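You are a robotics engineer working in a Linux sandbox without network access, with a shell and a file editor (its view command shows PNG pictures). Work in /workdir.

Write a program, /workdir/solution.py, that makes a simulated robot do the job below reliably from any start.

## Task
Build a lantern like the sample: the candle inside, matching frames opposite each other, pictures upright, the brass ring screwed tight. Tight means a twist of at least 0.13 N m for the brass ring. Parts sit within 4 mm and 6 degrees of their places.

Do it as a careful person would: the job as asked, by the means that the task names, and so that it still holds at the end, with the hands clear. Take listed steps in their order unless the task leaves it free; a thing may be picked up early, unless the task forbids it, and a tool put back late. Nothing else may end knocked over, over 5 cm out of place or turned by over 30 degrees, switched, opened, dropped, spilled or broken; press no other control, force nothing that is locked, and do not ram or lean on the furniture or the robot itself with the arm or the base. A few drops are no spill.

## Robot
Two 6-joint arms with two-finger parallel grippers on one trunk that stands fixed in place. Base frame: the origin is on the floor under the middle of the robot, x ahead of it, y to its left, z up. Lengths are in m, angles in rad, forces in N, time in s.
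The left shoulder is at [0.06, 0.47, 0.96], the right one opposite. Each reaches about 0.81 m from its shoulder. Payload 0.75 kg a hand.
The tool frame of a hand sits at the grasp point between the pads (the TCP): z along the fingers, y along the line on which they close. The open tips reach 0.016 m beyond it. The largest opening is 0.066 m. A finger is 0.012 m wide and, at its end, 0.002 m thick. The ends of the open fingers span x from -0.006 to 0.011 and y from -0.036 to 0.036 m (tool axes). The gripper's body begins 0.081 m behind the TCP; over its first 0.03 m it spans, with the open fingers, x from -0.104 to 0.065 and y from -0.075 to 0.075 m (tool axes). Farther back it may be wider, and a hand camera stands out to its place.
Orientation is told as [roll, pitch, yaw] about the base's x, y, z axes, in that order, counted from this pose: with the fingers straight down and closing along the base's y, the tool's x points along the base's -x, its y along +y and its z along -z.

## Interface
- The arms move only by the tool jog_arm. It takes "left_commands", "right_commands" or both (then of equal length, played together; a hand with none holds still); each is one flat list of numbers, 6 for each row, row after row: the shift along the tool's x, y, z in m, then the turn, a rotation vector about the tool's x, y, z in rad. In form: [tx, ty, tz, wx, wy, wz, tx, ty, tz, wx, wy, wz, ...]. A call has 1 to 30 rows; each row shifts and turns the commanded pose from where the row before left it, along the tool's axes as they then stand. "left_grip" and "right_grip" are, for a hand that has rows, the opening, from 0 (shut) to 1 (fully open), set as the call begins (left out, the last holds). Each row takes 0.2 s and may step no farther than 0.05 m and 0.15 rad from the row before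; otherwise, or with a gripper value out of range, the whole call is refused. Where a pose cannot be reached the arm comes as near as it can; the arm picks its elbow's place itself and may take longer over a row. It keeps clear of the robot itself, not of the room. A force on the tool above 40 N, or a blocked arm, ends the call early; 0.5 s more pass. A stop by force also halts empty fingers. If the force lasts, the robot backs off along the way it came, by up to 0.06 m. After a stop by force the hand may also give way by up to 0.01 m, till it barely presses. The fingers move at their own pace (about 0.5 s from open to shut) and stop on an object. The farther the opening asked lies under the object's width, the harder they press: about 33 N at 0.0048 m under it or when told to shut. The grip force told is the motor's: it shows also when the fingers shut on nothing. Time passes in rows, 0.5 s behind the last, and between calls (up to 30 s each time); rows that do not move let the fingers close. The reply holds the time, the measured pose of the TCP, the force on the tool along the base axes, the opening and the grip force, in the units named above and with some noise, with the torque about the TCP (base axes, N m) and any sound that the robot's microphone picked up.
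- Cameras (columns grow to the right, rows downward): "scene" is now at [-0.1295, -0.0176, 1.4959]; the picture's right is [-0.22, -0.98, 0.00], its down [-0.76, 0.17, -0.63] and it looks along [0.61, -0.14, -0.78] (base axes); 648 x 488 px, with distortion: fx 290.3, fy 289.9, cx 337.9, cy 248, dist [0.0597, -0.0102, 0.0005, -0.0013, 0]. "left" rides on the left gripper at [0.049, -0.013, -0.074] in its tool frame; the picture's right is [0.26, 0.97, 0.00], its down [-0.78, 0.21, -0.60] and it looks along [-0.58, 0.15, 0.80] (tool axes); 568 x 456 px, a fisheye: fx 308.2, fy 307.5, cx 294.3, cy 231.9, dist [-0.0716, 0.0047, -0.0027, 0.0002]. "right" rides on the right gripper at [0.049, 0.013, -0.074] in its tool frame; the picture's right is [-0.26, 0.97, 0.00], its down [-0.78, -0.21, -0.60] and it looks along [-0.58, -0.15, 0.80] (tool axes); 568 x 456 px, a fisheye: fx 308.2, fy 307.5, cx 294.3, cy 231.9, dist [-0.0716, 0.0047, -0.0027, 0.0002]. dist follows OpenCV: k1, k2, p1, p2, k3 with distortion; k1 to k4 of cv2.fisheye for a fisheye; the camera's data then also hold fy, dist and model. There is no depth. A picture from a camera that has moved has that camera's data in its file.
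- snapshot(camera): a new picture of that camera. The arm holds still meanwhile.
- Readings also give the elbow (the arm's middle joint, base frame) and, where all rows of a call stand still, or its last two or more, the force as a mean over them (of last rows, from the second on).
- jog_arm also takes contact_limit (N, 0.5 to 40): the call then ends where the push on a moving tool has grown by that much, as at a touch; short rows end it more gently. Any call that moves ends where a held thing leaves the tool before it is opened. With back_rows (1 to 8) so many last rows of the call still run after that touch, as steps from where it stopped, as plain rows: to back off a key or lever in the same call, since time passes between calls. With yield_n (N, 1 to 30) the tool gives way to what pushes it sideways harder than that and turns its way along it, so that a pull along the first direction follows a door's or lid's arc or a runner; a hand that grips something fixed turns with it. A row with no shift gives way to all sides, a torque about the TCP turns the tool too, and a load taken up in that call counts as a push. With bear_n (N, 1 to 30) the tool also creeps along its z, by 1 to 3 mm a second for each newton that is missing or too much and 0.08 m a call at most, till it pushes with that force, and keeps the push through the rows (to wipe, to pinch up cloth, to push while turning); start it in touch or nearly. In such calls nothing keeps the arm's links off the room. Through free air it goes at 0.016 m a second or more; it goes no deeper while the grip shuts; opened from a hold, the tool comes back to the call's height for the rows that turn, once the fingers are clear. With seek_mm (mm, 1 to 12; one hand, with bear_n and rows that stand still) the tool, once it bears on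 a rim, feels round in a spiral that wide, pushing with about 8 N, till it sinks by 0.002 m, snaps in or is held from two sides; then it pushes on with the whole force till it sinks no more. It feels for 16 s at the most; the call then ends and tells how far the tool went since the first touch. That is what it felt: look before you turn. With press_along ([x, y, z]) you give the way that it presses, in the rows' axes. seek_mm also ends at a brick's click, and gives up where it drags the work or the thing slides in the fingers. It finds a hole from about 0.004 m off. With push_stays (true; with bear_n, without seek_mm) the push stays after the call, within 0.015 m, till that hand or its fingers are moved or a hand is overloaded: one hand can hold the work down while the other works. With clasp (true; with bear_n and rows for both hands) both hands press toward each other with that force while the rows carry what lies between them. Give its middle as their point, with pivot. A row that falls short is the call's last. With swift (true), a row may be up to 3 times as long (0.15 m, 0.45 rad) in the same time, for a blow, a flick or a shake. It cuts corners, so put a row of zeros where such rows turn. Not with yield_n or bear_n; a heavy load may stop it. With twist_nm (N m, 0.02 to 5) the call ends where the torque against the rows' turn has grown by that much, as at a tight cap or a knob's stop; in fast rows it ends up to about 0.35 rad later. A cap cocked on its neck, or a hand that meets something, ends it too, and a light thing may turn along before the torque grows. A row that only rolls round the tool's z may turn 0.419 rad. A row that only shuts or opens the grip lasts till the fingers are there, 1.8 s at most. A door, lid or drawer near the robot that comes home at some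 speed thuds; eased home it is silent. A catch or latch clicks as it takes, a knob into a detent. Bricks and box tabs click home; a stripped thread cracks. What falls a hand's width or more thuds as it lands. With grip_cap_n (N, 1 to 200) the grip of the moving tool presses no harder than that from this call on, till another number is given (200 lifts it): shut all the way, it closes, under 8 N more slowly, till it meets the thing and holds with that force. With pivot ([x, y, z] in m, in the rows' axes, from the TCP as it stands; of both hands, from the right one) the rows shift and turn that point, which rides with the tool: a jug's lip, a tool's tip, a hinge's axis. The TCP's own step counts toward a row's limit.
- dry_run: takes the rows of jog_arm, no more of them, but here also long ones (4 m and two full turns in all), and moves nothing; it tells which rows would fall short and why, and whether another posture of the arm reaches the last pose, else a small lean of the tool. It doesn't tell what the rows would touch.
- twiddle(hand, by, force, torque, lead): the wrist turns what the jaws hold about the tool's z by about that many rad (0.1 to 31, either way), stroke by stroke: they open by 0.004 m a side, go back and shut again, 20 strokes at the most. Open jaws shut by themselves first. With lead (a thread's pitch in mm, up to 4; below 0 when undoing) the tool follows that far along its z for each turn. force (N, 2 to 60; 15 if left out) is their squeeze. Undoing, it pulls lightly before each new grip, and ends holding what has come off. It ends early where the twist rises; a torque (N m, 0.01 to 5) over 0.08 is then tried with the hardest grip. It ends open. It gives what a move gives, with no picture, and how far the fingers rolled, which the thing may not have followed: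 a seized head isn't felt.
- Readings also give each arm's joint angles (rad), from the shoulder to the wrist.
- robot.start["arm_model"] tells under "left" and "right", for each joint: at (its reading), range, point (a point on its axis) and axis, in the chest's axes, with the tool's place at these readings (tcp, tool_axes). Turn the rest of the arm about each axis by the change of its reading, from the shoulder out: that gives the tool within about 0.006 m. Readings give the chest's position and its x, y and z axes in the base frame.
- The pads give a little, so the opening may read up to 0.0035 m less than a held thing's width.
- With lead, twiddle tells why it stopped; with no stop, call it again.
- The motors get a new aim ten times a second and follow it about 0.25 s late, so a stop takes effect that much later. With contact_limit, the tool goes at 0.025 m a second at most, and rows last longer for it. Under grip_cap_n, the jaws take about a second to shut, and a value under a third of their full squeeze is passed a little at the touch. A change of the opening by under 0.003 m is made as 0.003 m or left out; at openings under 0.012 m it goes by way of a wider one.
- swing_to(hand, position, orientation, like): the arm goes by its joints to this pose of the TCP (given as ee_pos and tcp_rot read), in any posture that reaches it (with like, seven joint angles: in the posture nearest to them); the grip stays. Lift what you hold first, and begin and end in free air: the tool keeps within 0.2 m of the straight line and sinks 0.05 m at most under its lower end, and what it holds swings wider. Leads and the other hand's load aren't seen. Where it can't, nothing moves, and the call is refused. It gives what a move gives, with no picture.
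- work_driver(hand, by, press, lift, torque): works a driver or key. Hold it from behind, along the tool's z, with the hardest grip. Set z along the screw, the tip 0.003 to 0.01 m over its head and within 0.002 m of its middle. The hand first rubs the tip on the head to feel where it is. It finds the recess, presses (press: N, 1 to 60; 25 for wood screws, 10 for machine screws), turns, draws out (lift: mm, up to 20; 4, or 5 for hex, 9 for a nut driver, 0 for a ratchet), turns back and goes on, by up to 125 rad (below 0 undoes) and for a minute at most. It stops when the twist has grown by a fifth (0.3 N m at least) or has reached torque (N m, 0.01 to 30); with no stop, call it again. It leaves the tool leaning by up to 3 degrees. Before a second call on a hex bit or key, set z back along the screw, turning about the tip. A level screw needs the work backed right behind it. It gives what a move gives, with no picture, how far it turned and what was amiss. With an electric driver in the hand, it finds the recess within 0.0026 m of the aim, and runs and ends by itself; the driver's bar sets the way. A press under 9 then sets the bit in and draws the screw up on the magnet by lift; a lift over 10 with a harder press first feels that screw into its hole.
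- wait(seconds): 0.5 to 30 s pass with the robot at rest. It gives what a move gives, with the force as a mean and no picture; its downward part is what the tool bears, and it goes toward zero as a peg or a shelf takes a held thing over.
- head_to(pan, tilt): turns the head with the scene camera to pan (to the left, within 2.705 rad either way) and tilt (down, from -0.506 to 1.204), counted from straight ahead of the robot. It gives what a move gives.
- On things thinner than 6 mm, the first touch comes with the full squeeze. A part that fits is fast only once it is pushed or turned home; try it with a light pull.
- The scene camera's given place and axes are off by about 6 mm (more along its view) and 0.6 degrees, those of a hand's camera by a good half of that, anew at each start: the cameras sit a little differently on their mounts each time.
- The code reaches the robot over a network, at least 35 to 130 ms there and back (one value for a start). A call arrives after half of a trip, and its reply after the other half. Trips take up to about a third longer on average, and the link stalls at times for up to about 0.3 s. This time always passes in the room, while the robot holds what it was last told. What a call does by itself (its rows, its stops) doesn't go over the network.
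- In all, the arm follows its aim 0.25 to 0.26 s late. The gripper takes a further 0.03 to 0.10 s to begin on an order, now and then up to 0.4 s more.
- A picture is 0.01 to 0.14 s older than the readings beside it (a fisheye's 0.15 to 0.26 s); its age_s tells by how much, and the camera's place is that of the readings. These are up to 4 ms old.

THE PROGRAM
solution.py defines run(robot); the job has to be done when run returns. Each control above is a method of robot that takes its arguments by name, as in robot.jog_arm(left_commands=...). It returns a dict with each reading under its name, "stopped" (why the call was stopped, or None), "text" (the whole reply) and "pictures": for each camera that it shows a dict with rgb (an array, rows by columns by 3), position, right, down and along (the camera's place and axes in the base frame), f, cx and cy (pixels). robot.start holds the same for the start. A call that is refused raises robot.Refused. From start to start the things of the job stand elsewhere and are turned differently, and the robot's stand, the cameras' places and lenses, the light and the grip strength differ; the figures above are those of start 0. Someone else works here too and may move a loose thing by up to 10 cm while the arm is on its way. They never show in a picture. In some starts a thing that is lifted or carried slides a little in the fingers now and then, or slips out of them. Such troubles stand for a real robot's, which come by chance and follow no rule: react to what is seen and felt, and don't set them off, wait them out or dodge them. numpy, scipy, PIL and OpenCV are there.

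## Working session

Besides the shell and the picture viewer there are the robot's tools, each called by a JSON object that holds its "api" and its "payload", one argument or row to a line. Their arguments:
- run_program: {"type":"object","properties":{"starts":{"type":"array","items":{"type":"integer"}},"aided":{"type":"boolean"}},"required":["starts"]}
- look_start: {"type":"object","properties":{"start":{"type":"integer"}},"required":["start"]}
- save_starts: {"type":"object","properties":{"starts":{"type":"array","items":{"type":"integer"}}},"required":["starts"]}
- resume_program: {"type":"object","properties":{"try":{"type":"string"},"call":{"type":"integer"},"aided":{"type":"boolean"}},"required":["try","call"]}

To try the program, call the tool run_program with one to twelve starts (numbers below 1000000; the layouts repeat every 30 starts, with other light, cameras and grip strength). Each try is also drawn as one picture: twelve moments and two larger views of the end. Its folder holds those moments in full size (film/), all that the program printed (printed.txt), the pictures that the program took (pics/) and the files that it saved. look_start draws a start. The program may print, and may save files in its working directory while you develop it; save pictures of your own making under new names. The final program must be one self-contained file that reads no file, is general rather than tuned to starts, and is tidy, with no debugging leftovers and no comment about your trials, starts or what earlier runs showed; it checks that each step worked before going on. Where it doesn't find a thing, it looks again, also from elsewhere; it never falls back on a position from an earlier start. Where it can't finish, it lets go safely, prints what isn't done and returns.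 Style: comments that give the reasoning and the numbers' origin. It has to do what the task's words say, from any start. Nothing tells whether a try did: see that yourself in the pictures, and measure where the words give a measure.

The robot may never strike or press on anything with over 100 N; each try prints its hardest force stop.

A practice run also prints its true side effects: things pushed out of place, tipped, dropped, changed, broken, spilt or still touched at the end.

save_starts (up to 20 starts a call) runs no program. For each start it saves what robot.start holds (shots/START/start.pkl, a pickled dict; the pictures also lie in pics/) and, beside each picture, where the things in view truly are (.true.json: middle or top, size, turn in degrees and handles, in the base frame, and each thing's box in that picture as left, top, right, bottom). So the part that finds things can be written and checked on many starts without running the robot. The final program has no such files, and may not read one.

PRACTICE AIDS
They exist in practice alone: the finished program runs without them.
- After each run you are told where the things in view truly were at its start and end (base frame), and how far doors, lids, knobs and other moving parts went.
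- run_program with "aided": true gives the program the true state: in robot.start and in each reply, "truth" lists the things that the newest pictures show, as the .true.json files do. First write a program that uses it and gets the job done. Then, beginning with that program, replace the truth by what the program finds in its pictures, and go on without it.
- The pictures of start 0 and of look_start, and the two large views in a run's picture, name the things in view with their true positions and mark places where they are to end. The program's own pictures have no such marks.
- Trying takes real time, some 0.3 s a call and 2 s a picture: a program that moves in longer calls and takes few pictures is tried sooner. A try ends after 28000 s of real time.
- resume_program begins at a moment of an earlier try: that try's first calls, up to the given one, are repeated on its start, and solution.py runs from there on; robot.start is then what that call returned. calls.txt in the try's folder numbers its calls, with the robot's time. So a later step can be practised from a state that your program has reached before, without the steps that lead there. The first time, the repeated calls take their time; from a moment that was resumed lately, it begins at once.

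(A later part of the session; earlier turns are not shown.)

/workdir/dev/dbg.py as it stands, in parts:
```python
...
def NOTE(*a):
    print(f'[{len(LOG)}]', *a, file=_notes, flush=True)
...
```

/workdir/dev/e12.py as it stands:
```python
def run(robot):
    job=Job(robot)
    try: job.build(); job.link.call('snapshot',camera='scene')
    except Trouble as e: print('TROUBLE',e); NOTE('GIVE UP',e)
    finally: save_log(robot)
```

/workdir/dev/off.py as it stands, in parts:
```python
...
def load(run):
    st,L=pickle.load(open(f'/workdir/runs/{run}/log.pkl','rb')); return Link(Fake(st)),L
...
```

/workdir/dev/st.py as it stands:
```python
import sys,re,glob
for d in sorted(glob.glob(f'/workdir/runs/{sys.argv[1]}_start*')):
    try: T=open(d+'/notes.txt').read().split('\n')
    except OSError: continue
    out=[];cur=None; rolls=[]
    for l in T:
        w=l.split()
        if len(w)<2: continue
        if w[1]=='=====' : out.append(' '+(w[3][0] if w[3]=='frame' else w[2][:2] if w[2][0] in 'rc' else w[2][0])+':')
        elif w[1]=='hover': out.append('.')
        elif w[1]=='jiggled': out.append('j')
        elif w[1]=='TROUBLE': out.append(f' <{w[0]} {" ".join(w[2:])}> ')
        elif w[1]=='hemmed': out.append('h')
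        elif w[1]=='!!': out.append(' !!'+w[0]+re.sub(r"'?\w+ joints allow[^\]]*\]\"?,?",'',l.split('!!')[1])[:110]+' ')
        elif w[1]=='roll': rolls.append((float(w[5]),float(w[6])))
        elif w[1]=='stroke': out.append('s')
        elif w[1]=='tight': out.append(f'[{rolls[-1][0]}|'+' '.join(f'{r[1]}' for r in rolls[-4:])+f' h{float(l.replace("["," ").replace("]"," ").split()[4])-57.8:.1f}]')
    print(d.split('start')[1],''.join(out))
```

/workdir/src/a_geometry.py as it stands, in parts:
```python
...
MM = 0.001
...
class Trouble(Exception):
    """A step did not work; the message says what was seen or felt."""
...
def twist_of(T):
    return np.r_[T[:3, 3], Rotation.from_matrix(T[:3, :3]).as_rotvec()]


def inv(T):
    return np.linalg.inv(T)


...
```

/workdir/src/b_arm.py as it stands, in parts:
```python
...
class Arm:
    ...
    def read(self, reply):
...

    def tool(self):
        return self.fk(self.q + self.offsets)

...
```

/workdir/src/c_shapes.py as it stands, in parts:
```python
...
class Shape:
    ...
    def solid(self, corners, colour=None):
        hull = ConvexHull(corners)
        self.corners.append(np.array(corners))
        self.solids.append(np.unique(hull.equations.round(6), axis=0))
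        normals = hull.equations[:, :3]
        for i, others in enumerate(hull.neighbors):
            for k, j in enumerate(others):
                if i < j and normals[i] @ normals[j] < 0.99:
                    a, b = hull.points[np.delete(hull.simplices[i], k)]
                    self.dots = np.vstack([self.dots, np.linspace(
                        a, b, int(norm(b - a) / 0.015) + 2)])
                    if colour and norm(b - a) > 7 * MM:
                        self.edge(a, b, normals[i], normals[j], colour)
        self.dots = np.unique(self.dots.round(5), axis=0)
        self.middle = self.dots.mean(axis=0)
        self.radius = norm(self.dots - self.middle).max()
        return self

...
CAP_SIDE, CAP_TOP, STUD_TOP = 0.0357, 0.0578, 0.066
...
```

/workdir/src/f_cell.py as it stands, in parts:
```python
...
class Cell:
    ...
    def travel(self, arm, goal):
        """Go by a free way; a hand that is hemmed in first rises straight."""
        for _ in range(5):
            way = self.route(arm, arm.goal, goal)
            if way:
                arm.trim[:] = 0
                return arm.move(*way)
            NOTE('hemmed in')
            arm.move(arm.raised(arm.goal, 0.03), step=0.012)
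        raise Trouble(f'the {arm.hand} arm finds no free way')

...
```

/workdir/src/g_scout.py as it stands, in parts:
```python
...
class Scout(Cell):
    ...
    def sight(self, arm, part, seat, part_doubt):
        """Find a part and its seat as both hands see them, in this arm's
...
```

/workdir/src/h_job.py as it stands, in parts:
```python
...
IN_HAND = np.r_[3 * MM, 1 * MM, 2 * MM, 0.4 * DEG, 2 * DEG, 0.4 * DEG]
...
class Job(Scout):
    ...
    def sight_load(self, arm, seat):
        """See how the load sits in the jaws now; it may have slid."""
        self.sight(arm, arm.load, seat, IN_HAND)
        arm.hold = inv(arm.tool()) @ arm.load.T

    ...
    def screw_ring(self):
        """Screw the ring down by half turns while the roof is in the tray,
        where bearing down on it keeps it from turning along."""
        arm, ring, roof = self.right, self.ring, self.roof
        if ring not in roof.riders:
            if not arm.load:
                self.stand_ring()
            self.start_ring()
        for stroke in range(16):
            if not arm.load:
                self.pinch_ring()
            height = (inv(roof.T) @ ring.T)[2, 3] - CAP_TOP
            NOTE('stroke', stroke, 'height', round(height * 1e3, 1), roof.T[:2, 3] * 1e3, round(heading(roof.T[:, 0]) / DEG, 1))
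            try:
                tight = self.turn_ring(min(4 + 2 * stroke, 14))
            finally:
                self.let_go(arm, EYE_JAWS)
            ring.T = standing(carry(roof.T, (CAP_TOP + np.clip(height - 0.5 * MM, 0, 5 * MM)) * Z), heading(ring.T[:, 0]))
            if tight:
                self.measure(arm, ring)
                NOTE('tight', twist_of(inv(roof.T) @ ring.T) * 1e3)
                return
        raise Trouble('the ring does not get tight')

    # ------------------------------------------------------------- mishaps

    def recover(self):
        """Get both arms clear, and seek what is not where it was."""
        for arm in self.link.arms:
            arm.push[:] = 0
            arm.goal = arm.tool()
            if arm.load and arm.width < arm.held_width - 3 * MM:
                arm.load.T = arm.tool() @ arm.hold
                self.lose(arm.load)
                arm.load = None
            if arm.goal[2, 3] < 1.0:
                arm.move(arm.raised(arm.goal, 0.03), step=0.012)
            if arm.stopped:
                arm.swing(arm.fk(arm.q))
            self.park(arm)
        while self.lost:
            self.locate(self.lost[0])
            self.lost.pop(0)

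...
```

```bash
cd /workdir && python3 dev/st.py 020; python3 dev/st.py 019 | cut -c1-200; grep -h 'stroke\|tight' runs/020_start80/notes.txt | cut -c1-150; grep -h ' roll' runs/020_start80/notes.txt | tail -12 | cut -c1-150
```

```text
45  ca:. !![138] jog_arm [" 'stopped in row 3 (right hand): the held thing left the tool; the commanded pose is now the measur  <[138] the right arm was stopped on its way> .ssssssss[-0.02|0.08 0.17 0.28 0.36 h-1.3] p:. p:.jj. p:. p:. f:.j.jj. f:. f:. f:.j.j ro:.
57 h ca:..ssssssss[-0.02|0.1 0.17 0.25 0.32 h0.2] p:. p:. p:. p:. f:. f:. f:. f:.jj. ro:.
60  ca:..ssssssss[-0.07|0.06 0.09 0.24 0.32 h-0.1] p:. p:.j p:. p:. f:. f:.j f:. f:.j. ro:hhhh.
64  ca: <[88] the candle is not where it was>  ca:. ri: ri:.ssssssss[-0.04|0.13 0.2 0.24 0.48 h-0.8] p:. p:. p:. p:. f:. f:.j.jj.j. f:. f:. ro:hhhh.
67  ca:. ri:.ssssssss[-0.03|0.14 0.22 0.3 0.64 h-0.5] p:. p:. p:. p:. f:. f:. f:. f:.j ro:hhhh.
72  ca:. ri:.ssssssss[0.03|0.09 0.15 0.29 0.33 h-0.7] p:. p:. p:. p:. f:.j f:. f:. f:.jj. ro:hhhh.
74  ca: <[89] the candle is not where it was>  ca:..ssssssss[0.0|0.05 0.13 0.24 0.47 h-0.5] p:.j p:. p:. p:. f:.j. f:. f:. f:.j.j.j.j. ro:.
80 h ca:. ri:.ssssssss[0.01|0.11 0.24 0.27 0.53 h-0.5] p:. p:. p:.j. p:.j f:.j f:. f:. f:. ro:hhhh.
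41  ca:..ssssssss[0.03|-0.01 0.08 0.25 0.47 h-0.7] p:. p:. p:. p:. f:.. f:. f:. f:. ro:hhhh.
42  ca:... <[147] no hand can get at the ring>  <[149] no hand can get at the ring>  <[149] no hand can get at the ring>  <[149] no hand can get at the ring>  <[149] no hand can get at the ring> 
43  <[74] the base is not where it was>  ca:. ri:..sss <[300] the jaws have missed the ring> ss <[370] the jaws have missed the ring> s <[410] the jaws have missed the ring> ss[-0.01|0.1 0.14 0.26 0.4
44  ca:..ssssssss[-0.01|0.02 0.1 0.23 0.49 h-0.1] p:. p:. p:. p:.. f:. f:. f: <[616] the base is not where it was>  !![617] jog_arm [" 'heard: thud, thud, thud, thud'] . f: <[668] the base is not wher
45  ca:. <[138] the jaws have missed the ring> .ss <[233] the jaws have missed the ring> s <[275] the jaws have missed the ring>  <[287] the jaws have missed the ring>  <[299] the jaws have missed the
46  ca:. ri:.ssssss <[357] the jaws have missed the ring> ss[-0.02|0.07 0.22 0.23 0.53 h-1.3] p:. p:. p:. p:. f:. f:. f:. f:. ro:.
47  ca:. ri: <[158] the ring is not where it was> .ssssssss[-0.03|0.07 0.16 0.24 0.51 h-1.0] p:. p:. p:. p:. f:.. f:. f:.. f:. ro:hh.
50 h ca: <[91] the candle is not where it was>  ca:. ri:.ssssssss[-0.02|0.0 -0.02 0.1 0.32 h-0.6] p:. p:.. p:. p:. f:.......... <[670] the green frame does not go in> hh.... f:. f:.......... <[880] th
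[187] stroke 0 height 4.5 [ 486.29 -354.14] -5.0
[223] stroke 1 height 3.6 [ 488.01 -357.28] -7.0
[252] stroke 2 height 3.1 [ 486.26 -356.81] -7.0
[281] stroke 3 height 2.7 [ 483.81 -355.31] -7.1
[311] stroke 4 height 1.6 [ 483.88 -355.61] -7.2
[340] stroke 5 height 1.1 [ 485.21 -355.66] -7.4
[369] stroke 6 height 0.5 [ 482.78 -355.09] -7.4
[398] stroke 7 height -0.2 [ 482.44 -354.15] -7.4
[413] tight [  -0.01   -0.01   57.26   29.09  -10.52 -415.01]
[383]   roll 96 lag 3.7 0.0 0.08 [ 1.8 -0.5 21.5] 0.0051 [-1.39 -0.58 -0.32]
[384]   roll 108 lag 7.2 0.0 0.08 [ 3.4  0.3 22.8] 0.0051 [-1.49 -0.38 -0.42]
[385]   roll 120 lag 2.6 0.0 0.05 [ 4.3  0.6 21.6] 0.0051 [-1.68 -0.38 -0.42]
[400]   roll -49 lag 0.5 0.01 0.04 [ 3.6  0.6 17.6] 0.0051 [-0.68  0.88  0.76]
[401]   roll -37 lag -0.1 0.01 0.03 [ 4.2 -0.5 18.6] 0.0051 [-0.58  0.69  0.66]
[402]   roll -25 lag 0.3 0.01 0.02 [ 3.2 -0.3 18.8] 0.0051 [-0.49  0.59  0.66]
[403]   roll -13 lag 3.8 0.01 0.05 [ 3.5  0.  18.6] 0.0051 [-0.41  0.2   0.47]
[404]   roll -1 lag 0.2 0.01 0.05 [ 2.7  0.  19.8] 0.0051 [-0.31 -0.11  0.37]
[405]   roll 11 lag 8.7 0.01 0.11 [ 2.7 -1.  19.2] 0.0051 [-0.41 -0.31  0.37]
[406]   roll 23 lag 16.1 0.01 0.24 [ 2.8 -1.1 17.9] 0.0051 [-0.51 -0.5   0.37]
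[407]   roll 35 lag 22.5 0.01 0.27 [-0.3 -2.  19.8] 0.0053 [-0.63 -0.69  0.28]
[408]   roll 47 lag 37.0 0.01 0.53 [ 0.1 -1.7 20.9] 0.008 [-0.74 -1.41  0.2 ]
```

```bash
cd /workdir && python3 - <<'E'
import re
def sub(f,a,b):
    s=open('src/'+f).read(); assert s.count(a)==1,(f,a,s.count(a)); open('src/'+f,'w').write(s.replace(a,b))
sub('c_shapes.py',"""        self.solids.append(np.unique(hull.equations.round(6), axis=0))
""","""        # The planes of its bounding box tell the gap off a sharp edge better.
        bounds = np.column_stack([np.vstack([np.eye(3), -np.eye(3)]),
                                  np.r_[-hull.max_bound, hull.min_bound]])
        self.solids.append(np.unique(
            np.vstack([hull.equations, bounds]).round(6) + 0.0, axis=0))
""")
sub('f_cell.py',"for _ in range(5):\n            way","for _ in range(7):\n            way")
sub('b_arm.py',"""    def tool(self):
""","""    def dropped(self):
        \"\"\"Whether the jaws have shut further on what they should hold.\"\"\"
        return self.load is not None and self.width < self.held_width - 3 * MM

    def tool(self):
""")
sub('h_job.py',"if arm.load and arm.width < arm.held_width - 3 * MM:","if arm.dropped():")
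sub('h_job.py',"""        self.sight(arm, arm.load, seat, IN_HAND)
""","""        if arm.dropped():
            raise Trouble(f'the {arm.load.name} has slipped out')
        self.sight(arm, arm.load, seat, IN_HAND)
""")
sub('h_job.py',"""                NOTE('tight', twist_of(inv(roof.T) @ ring.T) * 1e3)
                return
""","""                NOTE('tight', twist_of(inv(roof.T) @ ring.T) * 1e3)
                if (inv(roof.T) @ ring.T)[2, 3] > CAP_TOP + 2.5 * MM:
                    raise Trouble('the ring jams before it is down')
                return
""")
E
dev/mk.sh dev/dbg.py dev/e12.py; cat dev/dryall.sh; time dev/dryall.sh 2>&1 | cut -c1-170; grep -c hemmed tmp/dry*/notes.txt
```

```text
1944 solution.py
cd /workdir; (python3 dev/dry.py $(seq 0 14) > tmp/d1.txt 2>&1 & python3 dev/dry.py $(seq 15 29) > tmp/d2.txt 2>&1; wait); cat tmp/d1.txt tmp/d2.txt
0 calls 523 7.3 candle R 0, p R 25 0, p L 15 0, p L 10 0, p L 10 0, f L 25 -3, f L 10 -1, f L 30 -14, f L 10 -1, roof R 0,
1 calls 564 7.9 candle R 0, ring 0 104, ring 47 16, p L 10 0, p L 0, p L 0, p L 0, f L 10 -1, f L 0, f L 10 -1, f L 0, roof R 0,
2 calls 529 7.5 candle R 0, ring 41 11, p R 10 0, p L 10 0, p L 0, p L 0, f L 20 -2, f L 0, f L 25 -3, f L 10 -1, roof R 0,
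3 calls 551 7.8 candle R 0, ring 0 104, ring 47 16, p R 0, p R 0, p R 0, p L 10 0, f R 20 -2, f L 15 -2, f R 10 -1, f L 20 -2, roof R 0,
4 calls 553 8.2 candle R 0, ring 41 10, p R 15 0, p R 20 0, p L 20 0, p L 20 0, f L 30 -18, f L 15 -2, f R 35 -19, f L 15 -2, roof R 0,
5 calls 550 8.2 candle R 0, ring 47 16, p L 0, p L 0, p L 0, p L 0, f L 0, f L 0, f L 0, f L 0, roof R 10 0,
6 calls 524 7.3 candle R 20 0, p L 30 0, p L 10 0, p L 10 0, p L 10 0, f L 25 -3, f L 10 -1, f L 20 -2, f L 10 -1, roof R 30 0,
7 calls 544 7.5 candle R 0, ring 47 9, p R 25 0, p L 15 0, p L 15 0, p L 10 0, f L 25 -13, f L 10 -1, f L 30 -18, f L 10 -1, roof R 0,
8 calls 530 7.3 candle R 15 0, ring 41 16, p L 25 0, p L 0, p L 10 0, p L 10 0, f L 20 -2, f L 0, f L 20 -2, f L 0, roof R 25 0,
9 calls 527 7.4 candle R 0, p L 10 0, p L 0, p L 0, p L 0, f L 10 -1, f L 0, f L 10 -1, f L 0, roof R 0,
10 calls 549 7.3 candle R 0, ring 47 16, p L 20 0, p L 0, p L 0, p L 0, f L 15 -2, f L 0, f L 15 -2, f L 0, roof R 10 0,
11 calls 503 7.0 candle R 0, p L 20 0, p L 0, p L 0, p L 0, f L 15 -2, f L 0, f L 15 -2, f L 0, roof R 0,
12 calls 529 7.2 candle R 0, ring 47 16, p R 25 0, p L 20 0, p L 15 0, p L 15 0, f L 30 -14, f L 15 -2, f L 35 -19, f L 15 -2, roof R 0,
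13 calls 548 7.4 candle R 0, ring 41 16, p L 10 0, p L 0, p L 0, p L 0, f L 10 -1, f L 0, f L 15 -2, f L 0, roof R 0,
14 calls 527 6.8 candle R 10 0, p L 20 0, p L 0, p L 0, p L 0, f L 15 -2, f L 0, f L 15 -2, f L 0, roof R 20 0,
15 calls 524 8.0 candle R 0, p L 0, p L 0, p L 0, p L 0, f L 0, f L 0, f L 0, f L 0, roof R 10 0,
16 calls 542 7.7 candle R 0, ring 47 16, p R 10 0, p L 0, p L 0, p L 0, f L 10 -1, f L 0, f L 15 -2, f L 0, roof R 0,
17 calls 550 8.1 candle R 0, ring 47 10, p R 10 0, p L 0, p L 0, p L 0, f L 15 -2, f L 0, f L 20 -2, f L 0, roof R 0,
18 calls 561 8.0 candle R 0, ring 0 98, ring 47 10, p L 0, p L 0, p L 0, p L 0, f L 0, f L 0, f L 0, f L 0, roof R 10 0,
19 calls 563 8.4 candle R 0, ring 0 104, ring 41 16, p L 0, p L 0, p L 0, p L 0, f L 0, f L 0, f L 0, f L 0, roof R 10 0,
20 calls 529 7.9 candle R 0, ring 47 16, p R 35 0, p L 20 0, p L 20 0, p L 20 0, f L 30 -18, f L 15 -2, f L 35 -19, f L 15 -2, roof R 10 0,
21 calls 528 7.8 candle R 0, p R 0, p L 10 0, p L 0, p L 0, f L 20 -2, f L 0, f R 25 -3, f L 10 -1, roof R 0,
22 calls 532 7.4 candle R 10 0, ring 47 16, p L 35 0, p L 10 0, p L 10 0, p L 10 0, f L 25 -3, f L 10 -1, f L 25 -3, f L 10 -1, roof R 20 0,
23 calls 527 7.7 candle R 0, p L 0, p L 0, p L 0, p L 0, f L 0, f L 0, f L 0, f L 0, roof R 10 0,
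24 calls 506 7.3 candle R 0, p L 10 0, p L 0, p L 0, p L 0, f L 10 -1, f L 0, f L 10 -1, f L 0, roof R 10 0,
25 calls 505 7.4 candle R 0, p L 0, p L 0, p L 0, p L 0, f L 0, f L 0, f L 0, f L 0, roof R 10 0,
26 calls 523 7.4 candle R 0, p L 0, p L 0, p L 0, p L 0, f L 0, f L 0, f L 0, f L 0, roof R 10 0,
27 calls 524 6.9 candle R 10 0, p L 35 0, p L 10 0, p L 10 0, p L 10 0, f L 25 -3, f L 10 -1, f L 25 -3, f L 10 -1, roof R 20 0,
28 calls 571 8.3 candle R 0, ring 0 99, ring 41 11, p L 0, p L 0, p L 0, p L 0, f L 0, f L 0, f L 0, f L 0, roof R 10 0,
29 calls 544 7.9 candle R 0, ring 0 104, ring 41 16, p L 0, p L 0, p L 0, p L 0, f L 0, f L 0, f L 0, f L 0, roof R 10 0,
tmp/dry0/notes.txt:0
tmp/dry10/notes.txt:0
tmp/dry11/notes.txt:0
tmp/dry13/notes.txt:0
tmp/dry15/notes.txt:0
tmp/dry2/notes.txt:0
tmp/dry24/notes.txt:0
tmp/dry4/notes.txt:0
tmp/dry5/notes.txt:0
tmp/dry6/notes.txt:0
tmp/dry8/notes.txt:0
real	1m59.072s
user	3m38.243s
sys	0m7.755s
```

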